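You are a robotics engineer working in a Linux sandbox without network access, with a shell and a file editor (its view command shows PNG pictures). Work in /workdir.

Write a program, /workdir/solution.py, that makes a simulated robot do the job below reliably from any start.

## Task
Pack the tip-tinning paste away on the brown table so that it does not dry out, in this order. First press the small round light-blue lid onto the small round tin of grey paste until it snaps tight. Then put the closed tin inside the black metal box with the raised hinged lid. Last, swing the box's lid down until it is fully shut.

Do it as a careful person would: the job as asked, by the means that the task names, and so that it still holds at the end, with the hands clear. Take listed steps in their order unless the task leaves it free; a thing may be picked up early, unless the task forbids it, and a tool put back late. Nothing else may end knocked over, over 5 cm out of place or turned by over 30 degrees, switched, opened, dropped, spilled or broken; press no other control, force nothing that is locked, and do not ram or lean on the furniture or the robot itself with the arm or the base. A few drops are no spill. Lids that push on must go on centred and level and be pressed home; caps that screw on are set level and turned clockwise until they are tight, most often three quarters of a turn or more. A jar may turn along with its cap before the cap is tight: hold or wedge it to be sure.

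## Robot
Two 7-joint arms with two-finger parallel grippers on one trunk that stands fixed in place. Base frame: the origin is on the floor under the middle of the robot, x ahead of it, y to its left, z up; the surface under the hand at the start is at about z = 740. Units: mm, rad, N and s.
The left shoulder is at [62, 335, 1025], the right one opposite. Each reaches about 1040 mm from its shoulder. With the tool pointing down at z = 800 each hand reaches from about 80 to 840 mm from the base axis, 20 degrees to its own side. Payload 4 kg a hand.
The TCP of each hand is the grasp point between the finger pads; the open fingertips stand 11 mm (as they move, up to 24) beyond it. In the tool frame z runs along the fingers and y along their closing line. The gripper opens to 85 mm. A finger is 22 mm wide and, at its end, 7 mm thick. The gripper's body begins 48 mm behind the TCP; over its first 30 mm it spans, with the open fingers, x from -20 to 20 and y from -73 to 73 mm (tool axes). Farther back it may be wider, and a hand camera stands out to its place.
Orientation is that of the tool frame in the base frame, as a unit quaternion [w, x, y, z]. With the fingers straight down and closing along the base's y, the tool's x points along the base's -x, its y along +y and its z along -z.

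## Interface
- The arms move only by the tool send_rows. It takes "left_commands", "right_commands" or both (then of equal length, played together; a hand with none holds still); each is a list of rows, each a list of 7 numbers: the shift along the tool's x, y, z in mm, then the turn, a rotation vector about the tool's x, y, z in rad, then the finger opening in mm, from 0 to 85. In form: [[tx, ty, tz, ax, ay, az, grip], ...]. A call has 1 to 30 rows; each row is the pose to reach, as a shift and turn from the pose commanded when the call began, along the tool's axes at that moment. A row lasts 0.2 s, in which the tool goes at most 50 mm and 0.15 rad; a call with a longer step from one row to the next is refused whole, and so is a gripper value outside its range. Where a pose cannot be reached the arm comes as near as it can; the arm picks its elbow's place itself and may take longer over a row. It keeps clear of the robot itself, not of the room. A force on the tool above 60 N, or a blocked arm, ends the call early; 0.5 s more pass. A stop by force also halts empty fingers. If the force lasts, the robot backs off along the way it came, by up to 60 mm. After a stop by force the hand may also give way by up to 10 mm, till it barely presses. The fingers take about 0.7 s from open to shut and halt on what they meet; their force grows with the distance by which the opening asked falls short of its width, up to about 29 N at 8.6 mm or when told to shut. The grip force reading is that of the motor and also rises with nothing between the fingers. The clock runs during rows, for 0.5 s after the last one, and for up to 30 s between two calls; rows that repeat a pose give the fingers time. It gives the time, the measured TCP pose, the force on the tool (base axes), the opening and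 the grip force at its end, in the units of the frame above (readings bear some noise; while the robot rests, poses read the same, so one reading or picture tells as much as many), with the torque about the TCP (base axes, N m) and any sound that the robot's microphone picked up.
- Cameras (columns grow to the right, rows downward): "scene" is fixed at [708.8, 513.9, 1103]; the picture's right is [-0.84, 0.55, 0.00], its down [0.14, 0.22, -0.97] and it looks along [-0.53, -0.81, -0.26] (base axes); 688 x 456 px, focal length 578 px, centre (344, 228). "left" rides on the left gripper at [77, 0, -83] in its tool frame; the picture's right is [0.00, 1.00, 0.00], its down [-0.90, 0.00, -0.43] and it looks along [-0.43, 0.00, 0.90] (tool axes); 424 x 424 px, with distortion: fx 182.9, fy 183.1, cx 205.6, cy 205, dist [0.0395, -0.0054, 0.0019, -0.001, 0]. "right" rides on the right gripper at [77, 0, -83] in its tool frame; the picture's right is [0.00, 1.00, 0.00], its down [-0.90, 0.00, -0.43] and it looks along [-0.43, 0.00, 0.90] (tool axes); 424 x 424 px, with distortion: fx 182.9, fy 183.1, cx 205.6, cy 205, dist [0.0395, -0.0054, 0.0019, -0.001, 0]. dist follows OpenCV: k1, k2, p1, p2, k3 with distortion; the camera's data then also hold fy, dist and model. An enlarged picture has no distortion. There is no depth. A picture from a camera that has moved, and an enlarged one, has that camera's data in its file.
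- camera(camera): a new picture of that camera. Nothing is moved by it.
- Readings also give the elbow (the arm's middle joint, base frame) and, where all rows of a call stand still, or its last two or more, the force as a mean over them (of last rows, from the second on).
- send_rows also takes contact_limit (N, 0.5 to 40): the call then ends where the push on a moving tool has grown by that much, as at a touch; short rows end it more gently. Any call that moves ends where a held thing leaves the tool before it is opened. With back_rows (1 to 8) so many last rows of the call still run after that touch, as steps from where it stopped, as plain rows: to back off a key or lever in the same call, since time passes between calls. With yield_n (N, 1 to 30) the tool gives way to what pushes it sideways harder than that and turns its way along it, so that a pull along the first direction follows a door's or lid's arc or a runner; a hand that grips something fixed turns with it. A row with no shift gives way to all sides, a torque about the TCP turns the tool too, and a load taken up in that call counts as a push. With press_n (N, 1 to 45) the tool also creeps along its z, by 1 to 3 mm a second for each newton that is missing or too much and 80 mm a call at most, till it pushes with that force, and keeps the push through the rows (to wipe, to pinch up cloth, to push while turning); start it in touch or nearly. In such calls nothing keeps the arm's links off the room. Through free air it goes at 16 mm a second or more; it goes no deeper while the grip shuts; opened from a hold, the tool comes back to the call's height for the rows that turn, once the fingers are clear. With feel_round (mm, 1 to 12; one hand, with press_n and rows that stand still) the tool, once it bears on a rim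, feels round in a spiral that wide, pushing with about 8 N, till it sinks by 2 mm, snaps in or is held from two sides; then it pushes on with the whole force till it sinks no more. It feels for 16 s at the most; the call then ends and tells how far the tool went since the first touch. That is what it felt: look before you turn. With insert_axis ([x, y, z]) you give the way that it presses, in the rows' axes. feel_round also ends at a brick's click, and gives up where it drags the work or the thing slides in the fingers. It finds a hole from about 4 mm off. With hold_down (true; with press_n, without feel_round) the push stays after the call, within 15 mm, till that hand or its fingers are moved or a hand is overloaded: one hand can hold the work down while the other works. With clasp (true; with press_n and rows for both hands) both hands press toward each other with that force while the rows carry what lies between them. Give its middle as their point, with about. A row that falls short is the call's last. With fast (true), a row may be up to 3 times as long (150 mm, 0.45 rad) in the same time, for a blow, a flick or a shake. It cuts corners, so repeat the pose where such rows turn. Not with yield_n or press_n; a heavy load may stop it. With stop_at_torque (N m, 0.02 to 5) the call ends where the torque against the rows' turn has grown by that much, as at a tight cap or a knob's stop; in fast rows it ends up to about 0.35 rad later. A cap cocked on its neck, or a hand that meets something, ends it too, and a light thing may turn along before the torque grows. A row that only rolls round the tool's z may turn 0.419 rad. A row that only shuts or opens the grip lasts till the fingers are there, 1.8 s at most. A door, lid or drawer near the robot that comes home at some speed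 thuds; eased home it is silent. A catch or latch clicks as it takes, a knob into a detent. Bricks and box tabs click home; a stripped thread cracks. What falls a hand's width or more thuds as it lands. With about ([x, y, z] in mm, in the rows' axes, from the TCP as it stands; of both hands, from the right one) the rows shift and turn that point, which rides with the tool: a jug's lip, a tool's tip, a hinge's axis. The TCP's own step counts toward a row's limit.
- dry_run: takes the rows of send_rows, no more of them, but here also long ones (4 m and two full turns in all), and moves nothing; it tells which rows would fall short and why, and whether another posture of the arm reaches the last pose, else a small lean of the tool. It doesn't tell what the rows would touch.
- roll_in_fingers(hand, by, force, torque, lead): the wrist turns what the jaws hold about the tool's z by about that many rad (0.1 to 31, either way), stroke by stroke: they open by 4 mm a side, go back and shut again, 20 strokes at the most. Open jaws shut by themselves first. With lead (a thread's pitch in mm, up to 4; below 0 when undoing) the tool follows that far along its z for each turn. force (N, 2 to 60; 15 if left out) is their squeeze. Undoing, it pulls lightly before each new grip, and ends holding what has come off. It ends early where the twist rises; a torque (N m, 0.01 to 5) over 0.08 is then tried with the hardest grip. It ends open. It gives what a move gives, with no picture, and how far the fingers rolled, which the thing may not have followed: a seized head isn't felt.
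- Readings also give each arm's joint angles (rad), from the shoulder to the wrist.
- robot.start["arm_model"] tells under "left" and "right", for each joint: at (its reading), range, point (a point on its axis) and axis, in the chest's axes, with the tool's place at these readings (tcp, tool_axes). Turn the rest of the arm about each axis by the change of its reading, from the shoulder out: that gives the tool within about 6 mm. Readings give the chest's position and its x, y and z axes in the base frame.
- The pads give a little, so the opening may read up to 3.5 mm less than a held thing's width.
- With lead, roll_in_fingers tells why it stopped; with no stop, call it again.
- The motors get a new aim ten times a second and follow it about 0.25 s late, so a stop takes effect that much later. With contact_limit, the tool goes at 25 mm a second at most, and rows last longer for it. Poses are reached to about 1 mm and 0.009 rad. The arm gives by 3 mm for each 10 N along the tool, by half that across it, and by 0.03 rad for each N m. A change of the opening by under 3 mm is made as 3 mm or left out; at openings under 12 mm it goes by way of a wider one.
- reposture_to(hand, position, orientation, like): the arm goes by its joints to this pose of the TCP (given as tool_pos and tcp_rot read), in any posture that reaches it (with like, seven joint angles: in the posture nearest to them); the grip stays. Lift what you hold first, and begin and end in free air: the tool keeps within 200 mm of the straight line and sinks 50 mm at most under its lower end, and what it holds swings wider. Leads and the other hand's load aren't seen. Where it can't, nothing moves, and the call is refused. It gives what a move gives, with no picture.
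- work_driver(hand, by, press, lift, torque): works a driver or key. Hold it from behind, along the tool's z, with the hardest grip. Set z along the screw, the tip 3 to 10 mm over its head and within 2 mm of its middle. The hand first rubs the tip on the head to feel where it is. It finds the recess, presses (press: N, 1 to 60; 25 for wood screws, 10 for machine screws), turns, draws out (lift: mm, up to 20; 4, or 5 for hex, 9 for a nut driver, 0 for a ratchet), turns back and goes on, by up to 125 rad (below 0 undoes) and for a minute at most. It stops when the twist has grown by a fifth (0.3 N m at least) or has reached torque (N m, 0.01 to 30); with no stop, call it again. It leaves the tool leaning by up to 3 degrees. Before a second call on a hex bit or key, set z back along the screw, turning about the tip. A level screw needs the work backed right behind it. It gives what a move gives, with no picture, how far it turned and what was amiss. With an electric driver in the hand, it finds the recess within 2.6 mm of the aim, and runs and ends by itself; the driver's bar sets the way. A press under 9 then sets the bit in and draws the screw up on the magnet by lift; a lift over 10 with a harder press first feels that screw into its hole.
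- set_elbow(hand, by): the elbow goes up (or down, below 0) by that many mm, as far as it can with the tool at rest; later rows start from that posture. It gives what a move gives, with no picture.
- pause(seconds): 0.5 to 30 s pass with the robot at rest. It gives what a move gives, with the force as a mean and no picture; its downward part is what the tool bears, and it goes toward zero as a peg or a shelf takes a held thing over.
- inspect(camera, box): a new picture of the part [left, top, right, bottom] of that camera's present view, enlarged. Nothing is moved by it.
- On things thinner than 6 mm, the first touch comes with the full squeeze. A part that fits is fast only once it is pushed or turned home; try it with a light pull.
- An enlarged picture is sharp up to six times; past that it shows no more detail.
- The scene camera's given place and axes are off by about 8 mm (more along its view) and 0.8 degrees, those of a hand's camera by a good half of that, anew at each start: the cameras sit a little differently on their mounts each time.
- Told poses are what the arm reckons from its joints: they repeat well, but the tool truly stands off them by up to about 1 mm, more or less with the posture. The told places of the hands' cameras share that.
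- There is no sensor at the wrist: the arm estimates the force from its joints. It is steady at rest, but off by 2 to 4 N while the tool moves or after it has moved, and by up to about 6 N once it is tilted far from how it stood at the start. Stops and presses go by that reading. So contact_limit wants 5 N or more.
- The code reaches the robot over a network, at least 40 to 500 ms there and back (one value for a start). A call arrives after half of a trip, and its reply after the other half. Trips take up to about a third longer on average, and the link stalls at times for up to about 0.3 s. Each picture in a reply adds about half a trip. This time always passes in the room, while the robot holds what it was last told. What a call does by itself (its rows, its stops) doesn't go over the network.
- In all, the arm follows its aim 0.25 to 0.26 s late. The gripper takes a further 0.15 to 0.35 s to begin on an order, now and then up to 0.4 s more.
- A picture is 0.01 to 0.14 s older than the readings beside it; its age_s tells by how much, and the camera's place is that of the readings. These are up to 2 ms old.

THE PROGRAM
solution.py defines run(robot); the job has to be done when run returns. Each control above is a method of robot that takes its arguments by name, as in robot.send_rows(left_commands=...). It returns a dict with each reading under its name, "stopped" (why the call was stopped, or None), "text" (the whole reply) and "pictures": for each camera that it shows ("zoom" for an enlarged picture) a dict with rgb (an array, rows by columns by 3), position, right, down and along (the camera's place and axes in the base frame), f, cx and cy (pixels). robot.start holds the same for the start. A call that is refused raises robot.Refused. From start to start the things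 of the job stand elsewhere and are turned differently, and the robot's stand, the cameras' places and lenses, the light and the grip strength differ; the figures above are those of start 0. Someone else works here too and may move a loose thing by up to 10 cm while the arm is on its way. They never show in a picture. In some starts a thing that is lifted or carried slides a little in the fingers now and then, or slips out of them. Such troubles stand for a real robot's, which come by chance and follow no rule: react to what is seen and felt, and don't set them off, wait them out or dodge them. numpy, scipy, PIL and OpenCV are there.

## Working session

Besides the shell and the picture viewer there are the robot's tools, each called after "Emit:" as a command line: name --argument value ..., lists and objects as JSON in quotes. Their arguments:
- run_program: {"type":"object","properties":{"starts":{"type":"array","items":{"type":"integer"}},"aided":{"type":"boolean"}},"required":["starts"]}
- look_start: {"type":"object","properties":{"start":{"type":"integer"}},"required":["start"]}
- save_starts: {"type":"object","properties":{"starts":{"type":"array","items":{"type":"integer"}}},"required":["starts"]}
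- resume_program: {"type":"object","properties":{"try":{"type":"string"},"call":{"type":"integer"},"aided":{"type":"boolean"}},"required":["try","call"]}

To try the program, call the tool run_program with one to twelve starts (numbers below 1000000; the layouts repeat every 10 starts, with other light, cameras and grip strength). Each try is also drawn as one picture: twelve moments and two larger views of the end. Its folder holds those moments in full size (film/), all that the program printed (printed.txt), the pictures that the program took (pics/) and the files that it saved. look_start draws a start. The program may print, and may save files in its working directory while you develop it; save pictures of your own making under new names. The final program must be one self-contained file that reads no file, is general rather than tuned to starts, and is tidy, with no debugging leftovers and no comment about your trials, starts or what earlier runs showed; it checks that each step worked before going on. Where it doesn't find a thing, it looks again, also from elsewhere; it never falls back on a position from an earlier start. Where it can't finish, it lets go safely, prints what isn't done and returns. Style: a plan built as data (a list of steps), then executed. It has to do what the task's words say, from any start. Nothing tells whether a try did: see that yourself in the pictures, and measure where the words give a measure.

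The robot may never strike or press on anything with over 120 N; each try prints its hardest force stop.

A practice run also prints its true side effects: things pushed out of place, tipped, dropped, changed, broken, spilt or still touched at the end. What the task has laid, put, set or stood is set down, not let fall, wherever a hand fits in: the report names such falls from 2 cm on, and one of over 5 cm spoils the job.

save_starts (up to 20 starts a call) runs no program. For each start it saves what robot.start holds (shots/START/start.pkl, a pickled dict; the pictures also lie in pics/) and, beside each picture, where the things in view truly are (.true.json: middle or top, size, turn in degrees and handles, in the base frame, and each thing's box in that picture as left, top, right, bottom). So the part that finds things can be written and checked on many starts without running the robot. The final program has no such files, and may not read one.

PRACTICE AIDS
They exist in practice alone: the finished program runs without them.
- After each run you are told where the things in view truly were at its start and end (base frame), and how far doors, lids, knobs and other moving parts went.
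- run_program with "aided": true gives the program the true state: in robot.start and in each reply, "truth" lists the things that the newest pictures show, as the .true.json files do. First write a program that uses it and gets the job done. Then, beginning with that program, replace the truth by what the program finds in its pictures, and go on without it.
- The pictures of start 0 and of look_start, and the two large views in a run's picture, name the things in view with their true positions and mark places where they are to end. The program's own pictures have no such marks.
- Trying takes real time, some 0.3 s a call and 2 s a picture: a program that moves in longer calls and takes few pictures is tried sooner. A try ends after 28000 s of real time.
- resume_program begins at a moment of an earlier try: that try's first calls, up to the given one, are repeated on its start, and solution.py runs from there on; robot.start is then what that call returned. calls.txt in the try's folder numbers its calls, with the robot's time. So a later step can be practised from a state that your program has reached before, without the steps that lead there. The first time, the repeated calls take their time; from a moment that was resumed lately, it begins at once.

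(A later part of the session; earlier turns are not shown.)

```bash
cd /workdir && ls runs | tail -5 && ls runs/007_start21 && cat runs/007_start21/printed.txt && wc runs/007_start21/log.txt
```

```text
006_start7
006_start8
006_start9
007_start20
007_start21
calls.txt
film
film.png
log.txt
pics
printed.txt
solution.py
done: the lid pressed onto the tin
setback: the lid is off the middle between the fingers
setback: the box has been moved
setback: the lid is not where it was
setback: the lid is off the middle between the fingers
done: the closed tin put into the box
done: the box shut
  197  2381 17079 runs/007_start21/log.txt
```

```bash
cd /workdir && cat src/a_head.py src/b_geom.py src/c_view.py src/d_ring.py
```

```text
"""Close the tin of tip-tinning paste, put it into the black box and shut the box.

Units are mm, rad and N, in the robot's base frame. The tool always points straight down, so a
tool pose is (x, y, z, yaw), where yaw is the direction of the tool's x axis (the camera's side).
"""
from collections import namedtuple
from types import SimpleNamespace

import cv2
import numpy as np
from scipy import ndimage
from scipy.optimize import least_squares
from scipy.sparse import coo_matrix
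from scipy.sparse.csgraph import dijkstra
from scipy.spatial.transform import Rotation

UP = np.array([0.0, 0.0, 1.0])
HANDS = ("left", "right")
TABLE_GUESS = 740.0

# The things.
LID_RADIUS, LID_HEIGHT, TIN_HEIGHT, CLOSED_HEIGHT = 17.5, 6.0, 9.5, 12.7
BOX_WIDTH, BOX_DEPTH, BOX_HEIGHT, BOX_FLOOR = 120.0, 100.0, 42.0, 4.0
FLAP_WIDTH, FLAP_LENGTH, FLAP_THICKNESS = 124.0, 103.0, 2.7

# The robot.
SHOULDER = {"left": np.array([62.0, 335.0, 1025.0]), "right": np.array([62.0, -335.0, 1025.0])}
REACH = (230.0, 700.0)
WRIST_RANGE = np.radians(160.0)

# How far a camera may sit off its reckoned place: shifts and turns in its own axes.
HAND_DOUBT = np.array([5, 5, 9, 0.006, 0.006, 0.006])
SCENE_DOUBT = np.array([8, 8, 16, 0.014, 0.014, 0.014])
CHECKED_HAND_DOUBT = np.array([1, 1, 1.5, 0.003, 0.003, 0.003])
CHECKED_SCENE_DOUBT = np.array([3, 3, 5, 0.004, 0.004, 0.004])

# The moves. Heights are those of the TCP above the table; the hand clears the raised flap at HOVER.
HOVER, CLOSE_UP = 192.0, 65.0
CARRY_LIFT, WALL_LIFT = 22.0, BOX_HEIGHT + 6.0
WIDE_OPEN, AROUND, RELEASE, GRIP, SHUT = 85.0, 50.0, 46.0, 20.0, 0.0
PEEK = 38.0
PARKING = {"left": (330.0, 300.0, 1100.0, 1.9), "right": (330.0, -420.0, 1100.0, -1.9)}
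LOOKOUTS = [("left", (430.0, 120.0, 1080.0, -2.6)), ("right", (430.0, -160.0, 1080.0, 2.6)),
            ("left", (540.0, 200.0, 1020.0, 1.4)), ("right", (540.0, -200.0, 1020.0, -1.4))]
HANDOVER = np.array([440.0, 0.0, TABLE_GUESS])


class Trouble(Exception):
    """Something did not go as planned; the step may be tried again."""


def wrap(angle):
    return (angle + np.pi) % (2 * np.pi) - np.pi


def heading(yaw):
    return np.array([np.cos(yaw), np.sin(yaw), 0.0])


def pose_at(place, z, yaw):
    return np.array([place[0], place[1], z, yaw])


def apart(a, b):
    """The distance between two points as seen from above."""
    return np.linalg.norm(np.subtract(a[..., :2], b[..., :2]), axis=-1)


def circle(count):
    angles = np.arange(count) * 2 * np.pi / count
    return np.column_stack([np.cos(angles), np.sin(angles), np.zeros(count)])


def tool_axes(yaw):
    c, s = np.cos(yaw), np.sin(yaw)
    return np.array([[c, s, 0.0], [s, -c, 0.0], [0.0, 0.0, -1.0]])


def fingertip(opening):
    """How far the fingertips stand beyond the TCP."""
    return float(np.interp(opening, [0, 20, 35, 42, 48, 60, 85], [24.1, 24.1, 23.2, 22.4, 21.4, 18.8, 11.0]))


# ---------------------------------------------------------------- the box and the room for the hand

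class Box(namedtuple("Box", "x y facing flap table")):
    """The box: its middle, the direction from its hinge to its front, and the angle of its lid (the flap)."""

    @property
    def middle(self):
        return np.array([self.x, self.y, self.table])

    @property
    def front(self):
        return heading(self.facing)

    @property
    def side(self):
        return heading(self.facing + np.pi / 2)

    @property
    def hinge(self):
        return self.middle - self.front * BOX_DEPTH / 2 + UP * BOX_HEIGHT

    def body_block(self):
        """A block is (middle, axes as rows, half sizes)."""
        half = np.array([BOX_DEPTH, BOX_WIDTH, BOX_HEIGHT]) / 2
        return self.middle + UP * half[2], np.array([self.front, self.side, UP]), half

    def flap_block(self, extra=0.0):
        along = self.front * np.cos(self.flap) + UP * np.sin(self.flap)
        outward = UP * np.cos(self.flap) - self.front * np.sin(self.flap)
        half = np.array([FLAP_LENGTH + extra, FLAP_WIDTH, FLAP_THICKNESS]) / 2
        return self.hinge + along * (half[0] - 1) + outward * half[2], np.array([along, self.side, outward]), half

    def obstacles(self):
        middle, axes, half = self.body_block()
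        blocks = [self.flap_block(extra=6.0)]
        for axis in (0, 1):
            wall = half.copy()
            wall[axis] = 1.0
            blocks += [(middle + sign * (half[axis] - 1) * axes[axis], axes, wall) for sign in (-1, 1)]
        return blocks

    def contains(self, point):
        offset = point - self.middle
        return abs(offset @ self.front) < BOX_DEPTH / 2 and abs(offset @ self.side) < BOX_WIDTH / 2


def box_shift(old, new):
    """How far the farthest part of the box has moved, roughly."""
    return apart(old.middle, new.middle) + 60 * abs(wrap(new.facing - old.facing)) + 20 * abs(new.flap - old.flap)


def disc_block(top, table):
    """A block round a tin or a lid whose top has its middle at that point."""
    half = np.array([LID_RADIUS - 1, LID_RADIUS - 1, (top[2] - table) / 2])
    return top - UP * half[2], np.eye(3), half


def hand_spheres(opening, holding=False):
    """The hand as spheres (x, y, z, radius) in the tool frame."""
    tip, gap = fingertip(opening), opening / 2
    spheres = [(0, 0, -65, 30), (0, 0, -110, 42), (0, 0, -150, 48), (82, 0, -103, 24), (55, 0, -115, 12)]
    for s in (-1, 1):
        spheres += [(x, s * (gap + 4), tip - 5, 5.5) for x in (-6, 6)]
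        spheres += [(x, s * (gap + 7), tip - up, 8) for x in (-4, 4) for up in (16, 26, 36)]
        spheres += [(x, s * (gap + out), tip - 47, 10) for x in (-10, 10) for out in (10, 21)]
        low, high = np.array([0, s * (gap + 12), tip - 50]), np.array([0, s * (49 + 0.11 * opening), -68])
        spheres += [(*(low + (high - low) * k), 19) for k in (0.3, 0.65, 1)]
        spheres += [(0, s * 30, -80, 24), (-40, s * 8, -98, 20), (-40, s * 8, -115, 20), (62, s * 25, -151, 26)]
    if holding:
        spheres += [(x, y, tip - 2, 4) for x, y, _ in 14 * circle(8)]
    return np.array(spheres, float)


def distance_to(blocks, points):
    nearest = np.full(points.shape[:-1], np.inf)
    for middle, axes, half in blocks:
        outside = np.maximum(np.abs((points - middle) @ axes.T) - half, 0)
        nearest = np.minimum(nearest, np.linalg.norm(outside, axis=-1))
    return nearest


def placed(poses, points):
    """Points of the tool frame in the base frame, for each of many poses."""
    poses = np.asarray(poses, float)[..., None, :]
    c, s = np.cos(poses[..., 3]), np.sin(poses[..., 3])
    x, y, z = points[:, 0], points[:, 1], points[:, 2]
    return np.stack([poses[..., 0] + c * x + s * y, poses[..., 1] + s * x - c * y, poses[..., 2] - z], axis=-1)


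def clearance(poses, spheres, blocks):
    return (distance_to(blocks, placed(poses, spheres)) - spheres[:, 3]).min(axis=-1)


def wrist_angle(hand, poses):
    """The yaw counted from the direction in which the arm stretches."""
    offset = poses[..., :2] - SHOULDER[hand][:2]
    return poses[..., 3] - np.arctan2(offset[..., 1], offset[..., 0])


def strain(hand, places):
    """How awkward a place is for an arm; above 1 it is out of reach."""
    offset = np.asarray(places, float)[..., :2] - SHOULDER[hand][:2]
    distance = np.linalg.norm(offset, axis=-1)
    across = np.arctan2(-offset[..., 1] * np.sign(SHOULDER[hand][1]), offset[..., 0])
    return np.maximum.reduce([distance / REACH[1], REACH[0] / distance, across / np.radians(72)])


def in_reach(places):
    """Whether one arm or the other reaches the places, or nearly."""
    return np.minimum(*(strain(hand, places) for hand in HANDS)) < 1.05


def in_range(hand, poses):
    return (strain(hand, poses) <= 1) & (np.abs(wrist_angle(hand, poses)) <= WRIST_RANGE)


def span(start, end, step, turn_step):
    """Evenly spaced poses after the start, up to the end."""
    change = np.asarray(end, float) - start
    count = int(np.ceil(max(np.linalg.norm(change[:3]) / step, abs(change[3]) / turn_step, 1)))
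    return start + change * (np.arange(1, count + 1) / count)[:, None]


def along(start, waypoints, step):
    """Evenly spaced poses after the start, through all waypoints."""
    return np.concatenate([span(a, b, step, 0.13) for a, b in zip([start, *waypoints], waypoints)])


def low_route(hand, start, end, spheres, blocks, near_edge):
    """Waypoints from one pose to another of the same height that go round the obstacles, or None."""
    margin = min(18.0, clearance(np.array([start, end]), spheres, blocks).min() - 1)

    def free(poses):
        return in_range(hand, poses) & (clearance(poses, spheres, blocks) >= margin)

    def straight(a, b):
        return free(span(a, b, 5, 0.05)[:-1]).all()

    if straight(start, end):
        return [end]
    axes = np.arange(250, 760, 20.0), np.arange(-560, 570, 20.0), np.radians(np.arange(-240, 241, 15.0))
    x, y, yaw = np.meshgrid(*axes, indexing="ij")
    nodes = np.stack([x, y, np.full(x.shape, end[2]), yaw], axis=-1).reshape(-1, 4)
    usable = in_range(hand, nodes)
    usable[usable] = clearance(nodes[usable], spheres, blocks) >= max(margin, 12)
    index = np.arange(len(nodes)).reshape(x.shape)
    pairs = [(index[:-1], index[1:]), (index[:, :-1], index[:, 1:]), (index[..., :-1], index[..., 1:]),
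             (index[:-1, :-1], index[1:, 1:]), (index[:-1, 1:], index[1:, :-1])]
    links = np.concatenate([np.column_stack([a.ravel(), b.ravel()]) for a, b in pairs])
    links = links[usable[links].all(axis=1)]
    scale = np.array([1, 1, 0, 40.0])
    for k, pose in enumerate((start, end)):
        nearest = np.argsort(np.where(usable, np.linalg.norm((nodes - pose) * scale, axis=1), np.inf))[:40]
        reached = [(len(nodes) + k, n) for n in nearest if straight(pose, nodes[n])]
        links = np.vstack([links, np.array(reached, int).reshape(-1, 2)])
    nodes = np.vstack([nodes, start, end])
    a, b = nodes[links[:, 0]], nodes[links[:, 1]]
    cost = np.linalg.norm((a - b) * scale, axis=1) * (1 + np.maximum(near_edge - a[:, 0], 0) / 25) + 1e-3
    graph = coo_matrix((cost, links.T), shape=(len(nodes),) * 2)
    length, before = dijkstra(graph, directed=False, indices=len(nodes) - 1, return_predecessors=True)
    chain = [len(nodes) - 2]
    if not np.isfinite(length[chain[0]]):
        return None
    while before[chain[-1]] >= 0:
        chain.append(before[chain[-1]])
    route, at = [], 0
    while at < len(chain) - 1:
        at = next((k for k in range(len(chain) - 1, at + 1, -1) if straight(nodes[chain[at]], nodes[chain[k]])), at + 1)
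        route.append(nodes[chain[at]])
    return route


# ---------------------------------------------------------------- pictures

class View:
    """A picture with its camera. The mount error is a shift and a turn in the camera's own axes."""

    def __init__(self, picture, mount_error=np.zeros(6)):
        self.picture = picture
        self.colours = np.log(np.asarray(picture["rgb"], np.float32) + 8)
        self.told_position = np.array(picture["position"], float)
        self.told_axes = np.array([picture["right"], picture["down"], picture["along"]], float)
        self.position = self.told_position + mount_error[:3] @ self.told_axes
        self.axes = Rotation.from_rotvec(mount_error[3:]).as_matrix().T @ self.told_axes
        self.size = np.array(self.colours.shape[1::-1])

    def project(self, points):
        """Pixels of points; those that the lens doesn't reach land far outside the picture."""
        picture = self.picture
        local = (points - self.position) @ self.axes.T
        depth = np.maximum(local[..., 2], 1e-3)
        x, y = np.clip(local[..., 0] / depth, -1.8, 1.8), np.clip(local[..., 1] / depth, -1.8, 1.8)
        k1, k2, p1, p2, k3 = picture.get("dist", np.zeros(5))
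        r2 = x * x + y * y
        radial = 1 + r2 * (k1 + r2 * (k2 + r2 * k3))
        u = x * radial + 2 * p1 * x * y + p2 * (r2 + 2 * x * x)
        v = y * radial + p1 * (r2 + 2 * y * y) + 2 * p2 * x * y
        return np.stack([picture["cx"] + picture["f"] * u, picture["cy"] + picture.get("fy", picture["f"]) * v], -1)

    def shows(self, pixels, border=0):
        return ((pixels >= border) & (pixels <= self.size - 1 - border)).all(axis=-1)

    def sample(self, image, points):
        """The image's values at a two-dimensional array of points."""
        pixels = self.project(points).astype(np.float32)
        return cv2.remap(image, pixels, None, cv2.INTER_LINEAR, borderMode=cv2.BORDER_REPLICATE)

    def on_plane(self, points, origin, normal=UP):
        """Where the camera's rays through these points meet a plane."""
        rays = points - self.position
        return self.position + rays * ((origin - self.position) @ normal / (rays @ normal))[..., None]

    def pixel_size(self, point):
        return (point - self.position) @ self.axes[2] / self.picture["f"]


def level_grid(middle, half, step):
    offsets = np.arange(-round(half / step), round(half / step) + 1) * step
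    x, y = np.meshgrid(offsets, offsets)
    return middle + np.stack([x, y, np.zeros_like(x)], axis=-1)


def blur(image, sigma):
    return cv2.GaussianBlur(image, (0, 0), sigma)


# ---------------------------------------------------------------- round things

# A ring on top of a thing: its radius, the mix of log colours that shows it best, the distance at
# which it is compared with both sides, how it stands out, and by how much at the least.
Ring = namedtuple("Ring", "radius mix gap contrast faint")
LABEL_EDGE = Ring(13.5, (1.0, 0.0, -0.5), 0.5, lambda inner, on, outer: outer - inner, 0.05)
GLARE_EDGE = Ring(16.6, (0.0, 0.0, 1.0), 0.7, lambda inner, on, outer: inner - outer, 0.25)
TIN_RIM = Ring(15.1, (0.0, 0.3, 0.7), 0.9, lambda inner, on, outer: on - np.maximum(inner, outer), 0.04)

# The middle of a thing's top, its upward normal, the ring that was fitted and the share of it that was seen.
Sighting = namedtuple("Sighting", "top normal ring seen view")


def ring_image(view, ring, near):
    return blur(view.colours @ np.float32(ring.mix), max(0.5, 0.18 / view.pixel_size(near)))


def search_ring(view, image, ring, guess, reach, rise):
    """The middle of the best ring within reach of the guess, and up to rise above or below it."""
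    step, count = 0.25, 2 * int(reach / 0.5)
    spread = min(rise / (view.position[2] - guess[2]) + 0.01, 0.14)
    patch = view.sample(image, level_grid(guess, reach + ring.radius * (1 + spread) + 2, step))
    middle, gap = len(patch) // 2, max(ring.gap, 1.5 * view.pixel_size(guess))

    def shifted(radius, angle):
        i, j = middle + round(radius * np.sin(angle) / step), middle + round(radius * np.cos(angle) / step)
        return patch[i - count:i + count + 1:2, j - count:j + count + 1:2]

    radii = ring.radius * (1 + np.linspace(-spread, spread, 3 + int(2 * spread * ring.radius / 0.35)))
    votes = np.array([sum(np.tanh(ring.contrast(*(shifted(r + k * gap, a) for k in (-1, 0, 1))) / (3 * ring.faint))
                          for a in np.arange(40) * np.pi / 20) for r in radii])
    k, i, j = np.unravel_index(votes.argmax(), votes.shape)
    found = guess + np.array([2 * j - count, 2 * i - count, 0]) * step
    return view.position + (found - view.position) * ring.radius / radii[k]


def fit_ring(view, ring, guess, reach, rise, may_tilt=False):
    """Find a ring near the guess. Its known size tells how far away it is."""
    image = ring_image(view, ring, guess)
    gap = max(ring.gap, 1.5 * view.pixel_size(guess))
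    state = np.append(search_ring(view, image, ring, guess, reach, rise), [0.0, 0.0])
    tight = max(0.12, 0.5 * view.pixel_size(guess))

    def frame(values):
        return Rotation.from_rotvec([values[3], values[4], 0]).as_matrix()

    def misses(values, points):
        on_plane = view.on_plane(points, values[:3], frame(values)[:, 2])
        return np.linalg.norm(on_plane - values[:3], axis=1) - ring.radius

    def residuals(values, points):
        loose = [(values[2] - guess[2]) / rise, *(values[3:] / (1.0 if may_tilt else 1e-3))]
        return np.append(misses(values, points) / tight, loose)

    for window in (1.6, 0.9, 0.6) if may_tilt else (1.0, 0.6):
        outward = circle(360) @ frame(state).T
        radii = ring.radius + np.arange(-window, window + 0.01, 0.04)
        sides = [view.sample(image, state[:3] + outward[:, None] * (radii + k * gap)[:, None]) for k in (-1, 0, 1)]
        response = ring.contrast(*(side.reshape(72, 5, -1).mean(axis=1) for side in sides))
        peak = response.max(axis=1)
        crest = np.maximum(response - 0.7 * peak[:, None], 0) + 1e-9
        points = state[:3] + outward[2::5] * (crest @ radii / crest.sum(axis=1))[:, None]
        points = points[(peak > ring.faint) & view.shows(view.project(points), 3)]
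        state = least_squares(residuals, state, args=(points,), loss="cauchy", x_scale=[1, 1, 1, 0.05, 0.05]).x
    seen = np.sum(np.abs(misses(state, points)) < 2 * tight) / 72
    return Sighting(state[:3], frame(state)[:, 2], ring, seen, view)


def top_colour(sighting):
    """The log colour within the ring."""
    points = sighting.top + np.linspace(2, 12, 11)[:, None, None] * circle(36)
    return np.median(sighting.view.sample(sighting.view.colours, points), axis=(0, 1))


def sight_tin(view, guess, reach, rise):
    rim = fit_ring(view, TIN_RIM, guess, reach, rise)
    return rim if rim.seen >= 0.68 else None


def sight_lid(view, guess, reach, rise):
    """The lid by its label, level or tilted; where glare whitens the label, by its outline."""
    level = fit_ring(view, LABEL_EDGE, guess, reach, rise)
    if level.seen >= 0.85:
        return level
    edge = fit_ring(view, GLARE_EDGE, guess, reach, rise)
    if edge.seen >= 0.85 and top_colour(edge).min() > np.log(190):
        return edge
    tilted = fit_ring(view, LABEL_EDGE, guess, reach, rise, may_tilt=True)
    return tilted if tilted.seen >= 0.65 else None


SIGHT = {"lid": sight_lid, "tin": sight_tin}


def identify(view, guess):
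    """Whether the spot is the open tin or the lid, as (name, sighting); else (None, None)."""
    tin = sight_tin(view, guess, 12, 28)
    if tin:
        red, _, blue = top_colour(tin)
        if blue - red < 0.35 and red < np.log(215):
            return "tin", tin
    lid = sight_lid(view, guess, 12, 28)
    if lid:
        red, _, blue = top_colour(lid)
        if 2 * blue - red > np.log(190):
            return "lid", lid
    return None, None
```

```bash
cd /workdir && cat src/e_spots.py src/f_box.py src/g_arm.py
```

```text
def round_spots(view, table):
    """Places in reach where a small round patch is bluer than its calm surroundings, as (score, place)."""
    step = 2.0
    grid = level_grid(np.array([480.0, 0.0, table + 8]), 560, step)[:, 120:-120]
    blueness = view.sample(view.colours, grid) @ np.float32([-1.0, 0.0, 1.0])
    offsets = level_grid(np.zeros(3), 30, step)
    radius = np.linalg.norm(offsets, axis=-1)
    sector = np.round(np.arctan2(offsets[..., 1], offsets[..., 0]) / (np.pi / 4)) % 8

    def means(mask):
        return cv2.filter2D(blueness, -1, np.float32(mask / mask.sum()))

    inside = np.sort([means((radius < 13) & (sector // 2 == k)) for k in range(4)], axis=0)
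    around = np.sort([means((radius > 21) & (radius < 29) & (sector == k)) for k in range(8)], axis=0)
    clutter = around[6] - around[0] + 0.5 * (inside[3] - inside[0])
    score = (inside[:2].mean(axis=0) - around[5]) / (0.08 + clutter)
    score *= view.shows(view.project(grid), 1) & in_reach(grid)
    peaks = (score == ndimage.maximum_filter(score, 15)) & (score > 0.2)
    return list(zip(score[peaks], grid[peaks]))


# ---------------------------------------------------------------- the box in pictures

# A fitted box, how well the pictures bear it out, how far its place may be off, and each camera's slip.
BoxFit = namedtuple("BoxFit", "box merit doubt slips")


class BoxView:
    """A view prepared for the box: how unlike black metal each pixel is, or NaN where the robot is in the way."""

    def __init__(self, view, robot_spheres, doubt):
        self.view, self.doubt = view, doubt
        red, _, blue = np.moveaxis(blur(view.colours, 0.7), -1, 0)
        hidden = np.pad(np.zeros(np.subtract(red.shape, 4), np.uint8), 2, constant_values=1)
        for *middle, radius in robot_spheres:
            ray = middle - view.position
            if ray @ view.axes[2] > max(radius, 0.3 * np.linalg.norm(ray)):
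                rim = middle + circle(16)[:, :2] @ np.linalg.svd(ray[None])[2][1:] * (1.1 * radius + 6)
                cv2.fillConvexPoly(hidden, np.int32(view.project(rim)), 1)
        warmth = np.where(hidden, np.nan, red - blue)
        of_table = view.sample(warmth, level_grid(np.array([480.0, 0.0, TABLE_GUESS]), 300, 10))
        warmth -= np.nanpercentile(np.append(of_table, 0.4), 60)
        coloured = np.clip(np.maximum(1.25 + warmth / 0.3, (-0.75 - warmth) / 0.2), 0, 1)
        bright = np.clip((np.maximum(red, blue) - np.log(36)) / np.log(4), 0, 1)
        self.image = np.float32(coloured + bright) / 2

    def read(self, points):
        return self.view.sample(self.image, points)


def edge_pattern(count):
    """Points along the edges of a cube and of a square, each with the axis along which its edge runs."""
    shares = (2 * np.arange(count) + 1) / count - 1
    cube = [(np.roll([share, a, b], k), k) for k in range(3) for a in (-1, 1) for b in (-1, 1) for share in shares]
    square = [((*np.roll([share, a], k), 0), k) for k in range(2) for a in (-1, 1) for share in shares]
    return [tuple(map(np.array, zip(*shape))) for shape in (cube, square)]


FEW_EDGE_POINTS, MANY_EDGE_POINTS = edge_pattern(2), edge_pattern(8)


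def box_edges(box, pattern):
    """Points along the edges of the box and its flap, and the edges' directions."""
    parts = [(middle + (points * half) @ axes, axes[runs])
             for (middle, axes, half), (points, runs) in zip((box.body_block(), box.flap_block()), pattern)]
    return [np.concatenate(column) for column in zip(*parts)]


def outline(box, eyes, pattern, gap):
    """Edge points, the outward direction at each as seen from the eyes, and which of them are on the outline."""
    points, directions = box_edges(box, pattern)
    eyes = eyes[..., None, :]
    across = np.cross(points - eyes, directions)
    across /= np.linalg.norm(across, axis=-1, keepdims=True) + 1e-6

    def covered(targets):
        hit = False
        for middle, axes, half in (box.body_block(), box.flap_block()):
            origin, rays = (eyes - middle) @ axes.T, (targets - eyes) @ axes.T + 1e-6
            meet, spread = -origin / rays, half / np.abs(rays)
            hit = hit | ((meet - spread).max(axis=-1) < (meet + spread).min(axis=-1))
        return hit

    outward = covered(points - gap * across).astype(int) - covered(points + gap * across)
    return points, across * outward[..., None], outward != 0


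def search_box(views, places, facings, flaps, table):
    """For each facing and flap angle the box at its best place, best first."""
    found = []
    for shape in (Box(0.0, 0.0, facing, flap, table) for facing in facings for flap in flaps):
        score = np.zeros(len(places))
        for seen in views:
            points, outward, on_outline = outline(shape, seen.view.position - places, FEW_EDGE_POINTS, 13.0)
            points = points + places[:, None]
            contrast = seen.read(points + 13 * outward) - seen.read(points - 13 * outward)
            usable = on_outline & np.isfinite(contrast)
            score += np.where(usable, contrast - 0.15, 0).sum(axis=1) / np.maximum(on_outline.sum(axis=1), 1)
        x, y, _ = places[score.argmax()]
        found.append((-score.max(), shape._replace(x=x, y=y)))
    return [box for _, box in sorted(found)]


def match_outline(seen, box, points, window):
    """For the box's edge points in a view: the edges found near them, and what the picture says of each."""
    _, outward, on_outline = outline(box, seen.view.position, MANY_EDGE_POINTS, 2.0)
    tolerance = max(1.2, seen.view.pixel_size(box.middle))
    offsets = np.linspace(-window, window, 41)
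    lines, side = points[:, None] + outward[:, None] * offsets[:, None], 1.5 * tolerance * outward[:, None]
    inside = seen.read(lines - side)
    contrast = (seen.read(lines + side) - inside) * (1 - 0.4 * (offsets / window) ** 2)
    visible = on_outline & np.isfinite(contrast).all(axis=1)
    contrast = np.nan_to_num(contrast)
    found = visible & (contrast.max(axis=1) > 0.1)
    return SimpleNamespace(targets=lines[np.arange(len(lines)), contrast.argmax(axis=1)][found], found=found,
                           outward=outward[found] / tolerance, visible=visible.sum(), length=max(on_outline.sum(), 1),
                           not_dark=np.sum(visible & (inside.min(axis=1) > 0.65)))


def fit_box(views, guess):
    """Draw a guess onto the edges in the pictures; each camera may sit a little off its reckoned place."""
    state = prior = np.append(guess[:4], np.zeros(6 * len(views)))
    loose = np.concatenate([[60, 60, 0.5, 0.3], *(seen.doubt for seen in views)])

    def edge_points(values):
        points = box_edges(Box(*values[:4], guess.table), MANY_EDGE_POINTS)[0]
        return [points + slip[:3] @ seen.view.axes + np.cross(slip[3:] @ seen.view.axes, points - seen.view.position)
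                for seen, slip in zip(views, values[4:].reshape(-1, 6))]

    def misses(values, matches):
        return [np.sum((points[match.found] - match.targets) * match.outward, axis=1)
                for points, match in zip(edge_points(values), matches)]

    def residuals(values, matches, softness):
        miss = np.concatenate(misses(values, matches)) / softness
        return np.append(0.5 * np.sign(miss) * np.sqrt(np.log1p(miss ** 2)), (values - prior) / loose)

    for window in (22, 14, 8, 5):
        box = Box(*state[:4], guess.table)
        matches = [match_outline(seen, box, points, window) for seen, points in zip(views, edge_points(state))]
        solved = least_squares(residuals, state, args=(matches, max(1, window / 8)), x_scale=loose, max_nfev=10)
        state = solved.x
    merit = sum((0.8 * np.sum(np.abs(miss) < 1.5) - 0.3 * match.visible - match.not_dark) / match.length
                for miss, match in zip(misses(state, matches), matches))
    spread = np.linalg.inv(solved.jac.T @ solved.jac)
    return BoxFit(Box(*state[:4], guess.table), merit, np.sqrt(spread[0, 0] + spread[1, 1]), state[4:].reshape(-1, 6))


def tool_frame(readings, hand):
    w, x, y, z = readings[f"{hand}_tcp_rot"]
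    return np.array(readings[f"{hand}_tool_pos"], float), Rotation.from_quat([x, y, z, w]).as_matrix()


def robot_spheres(readings):
    """Both arms as spheres (x, y, z, radius) in the base frame."""
    spheres = []
    for hand in HANDS:
        position, axes = tool_frame(readings, hand)
        opening = readings[f"{hand}_gripper_width"]
        own = hand_spheres(opening, holding=abs(opening - 2 * LID_RADIUS) < 4)
        spheres += list(np.column_stack([position + own[:, :3] @ axes.T, own[:, 3]]))
        joints = [position - 200 * axes[:, 2], position - 300 * axes[:, 2], readings[f"{hand}_elbow"], SHOULDER[hand]]
        spheres += [(*point, 62) for a, b in zip(joints, joints[1:]) for point in np.linspace(a, b, 8)]
    return spheres


# ---------------------------------------------------------------- cameras and arms

class Camera:
    def __init__(self, robot, name, doubt):
        self.robot, self.name, self.doubt = robot, name, doubt
        self.mount_error = np.zeros(6)

    def view(self):
        return View(self.robot.camera(camera=self.name)["pictures"][self.name], self.mount_error)


class HandCamera(Camera):
    def __init__(self, robot, hand, readings):
        super().__init__(robot, hand, HAND_DOUBT)
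        self.readings, self.checked = readings, False
        self.first_picture = robot.start["pictures"][hand]
        self.first_frame = tool_frame(robot.start, hand)

    def present_view(self):
        """The camera at its present place, without a new picture."""
        (origin, old_axes), (position, axes) = self.first_frame, tool_frame(self.readings, self.name)
        turn = axes @ old_axes.T
        picture = {**self.first_picture, **{key: turn @ self.first_picture[key] for key in ("right", "down", "along")}}
        picture["position"] = position + turn @ (self.first_picture["position"] - origin)
        return View(picture, self.mount_error)

    def zoom(self, point, radius):
        view = self.present_view()
        pixels = view.project(point + radius * circle(12))
        half = np.clip(np.ptp(pixels, axis=0).max() / 2, 30, view.size.min() / 2)
        middle = np.clip((pixels.min(axis=0) + pixels.max(axis=0)) / 2, half, view.size - half)
        box = [int(value) for value in (*(middle - half), *(middle + half))]
        return View(self.robot.inspect(camera=self.name, box=box)["pictures"]["zoom"], self.mount_error)

    def sight(self, name, guess, reach=12.0):
        """Measure the lid or the tin near the guess; None if it isn't there."""
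        reach, rise = (reach, 10.0) if self.checked else (reach + 12, 28.0)
        return SIGHT[name](self.zoom(guess, LID_RADIUS + reach + 3), guess, reach, rise)

    def check_mount(self, sightings, top_height):
        """Work out the mount error from sightings of one resting thing, taken at different yaws."""
        in_camera = [(s.top - s.view.position) @ s.view.axes.T for s in sightings]

        def misses(values):
            corrected = Rotation.from_rotvec(values[3:6]).apply(in_camera) + values[:3]
            tops = [s.view.told_position + point @ s.view.told_axes for s, point in zip(sightings, corrected)]
            return np.array(tops) - (*values[6:], top_height)

        def residuals(values):
            return np.append(misses(values) / (0.3, 0.3, 1.0), values[:6] / HAND_DOUBT)

        values = least_squares(residuals, np.append(np.zeros(6), sightings[-1].top[:2]), x_scale="jac").x
        if np.abs(misses(values)[:, :2]).max() > 1.0 or np.abs(values[:6] / HAND_DOUBT).max() > 4.5:
            raise Trouble("the views from different sides don't agree")
        self.mount_error, self.doubt, self.checked = values[:6], CHECKED_HAND_DOUBT, True
        return np.append(values[6:], top_height)


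class Arm:
    def __init__(self, robot, hand, readings):
        self.robot, self.hand, self.readings = robot, hand, readings
        self.camera = HandCamera(robot, hand, readings)
        self.opening = float(np.clip(self.read("gripper_width"), SHUT, WIDE_OPEN))
        self.sounds = ""
        self.aim, self.arrivals = tool_frame(readings, hand), 1

    def read(self, key):
        return self.readings[f"{self.hand}_{key}"]

    @property
    def pose(self):
        """The measured pose; the wrist joint tells how far the yaw has wound up."""
        position, axes = tool_frame(self.readings, self.hand)
        wrist = self.read("joint angles")[6] * (-1 if self.hand == "left" else 1)
        pose = np.append(position, np.arctan2(axes[1, 0], axes[0, 0]))
        pose[3] += 2 * np.pi * np.round((wrist - wrist_angle(self.hand, pose)) / (2 * np.pi))
        return pose

    @property
    def holding(self):
        width = self.read("gripper_width")
        return self.opening == GRIP and abs(width - 2 * LID_RADIUS) < 6 and self.read("grasp_force") > 4

    def send(self, steps, **options):
        """Play shifts and turns at the present opening; gives the reason for an early stop, or None."""
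        rows = [[*map(float, step), self.opening] for step in steps]
        reply = self.robot.send_rows(**{f"{self.hand}_commands": rows}, **options)
        self.readings.update(reply)
        self.sounds += f" {reply.get('heard') or ''}"
        return reply["stopped"]

    def follow(self, poses, **options):
        """Rows count from the commanded pose, which is best known as a mean over the last arrivals."""
        origin, axes = self.aim
        stopped = self.send([[*(pose[:3] - origin) @ axes, *Rotation.from_matrix(axes.T @ tool_axes(pose[3])).as_rotvec()]
                             for pose in poses], **options)
        position, axes = tool_frame(self.readings, self.hand)
        goal, goal_axes = poses[-1][:3], tool_axes(poses[-1][3])
        self.arrivals = 1 if stopped or np.linalg.norm(position - goal) > 2 else min(self.arrivals + 1, 6)
        turn = Rotation.from_matrix(goal_axes.T @ axes).as_rotvec() / self.arrivals
        self.aim = goal + (position - goal) / self.arrivals, goal_axes @ Rotation.from_rotvec(turn).as_matrix()
        return stopped

    def move(self, waypoints, step, **options):
        poses = along(self.pose, waypoints, step)
        for first in range(0, len(poses), 20):
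            stopped = self.follow(poses[first:first + 20], **options)
            if stopped:
                return stopped
        return None

    def go(self, *waypoints, step=40.0, **options):
        """Move through the waypoints and make sure that the hand got there."""
        for rest in (waypoints, waypoints[-1:]):
            stopped = self.move(rest, step, **options)
            if stopped:
                raise Trouble(f"the {self.hand} arm {stopped[:90]}")
            miss = self.pose - waypoints[-1]
            if np.linalg.norm(miss[:3]) < 2.5 and abs(miss[3]) < 0.04:
                return
        raise Trouble(f"the {self.hand} hand doesn't reach {np.round(waypoints[-1][:3])}")

    def creep(self, *waypoints):
        """A slow move that ends in Trouble if the hand meets anything."""
        self.go(*waypoints, step=10.0, contact_limit=10)

    def above(self, z):
        pose = self.pose
        return pose_at(pose, z, pose[3])

    def rise(self, z):
        if self.pose[2] < z - 2.5:
            self.go(self.above(z))

    def fly(self, goal, safe_height):
        """Travel above everything on the table, unwinding the wrist first if it is near its limit."""
        self.rise(safe_height)
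        pose = self.pose
        wrist = wrist_angle(self.hand, pose)
        if abs(wrist) > 2.4:
            pose[3] += np.clip(wrist, -1.9, 1.9) - wrist
        self.go(pose, goal)

    def touch(self, pose, step=2.0):
        """Go down toward the pose till something is felt; whether it was."""
        return bool(self.move([pose], step, contact_limit=6))

    def set_opening(self, opening):
        if abs(opening - self.opening) > 1:
            self.opening = opening
            self.send([np.zeros(6)])

    def press_until(self, sound, forces):
        """Press down harder and harder till the sound is heard, and ease off; whether it was heard."""
        start = self.pose[2]
        for force in forces:
            if sound in self.sounds or self.send([np.zeros(6)] * 6, press_n=force) or self.pose[2] < start - 8:
                break
        self.aim, self.arrivals = tool_frame(self.readings, self.hand), 1
        return sound in self.sounds
```

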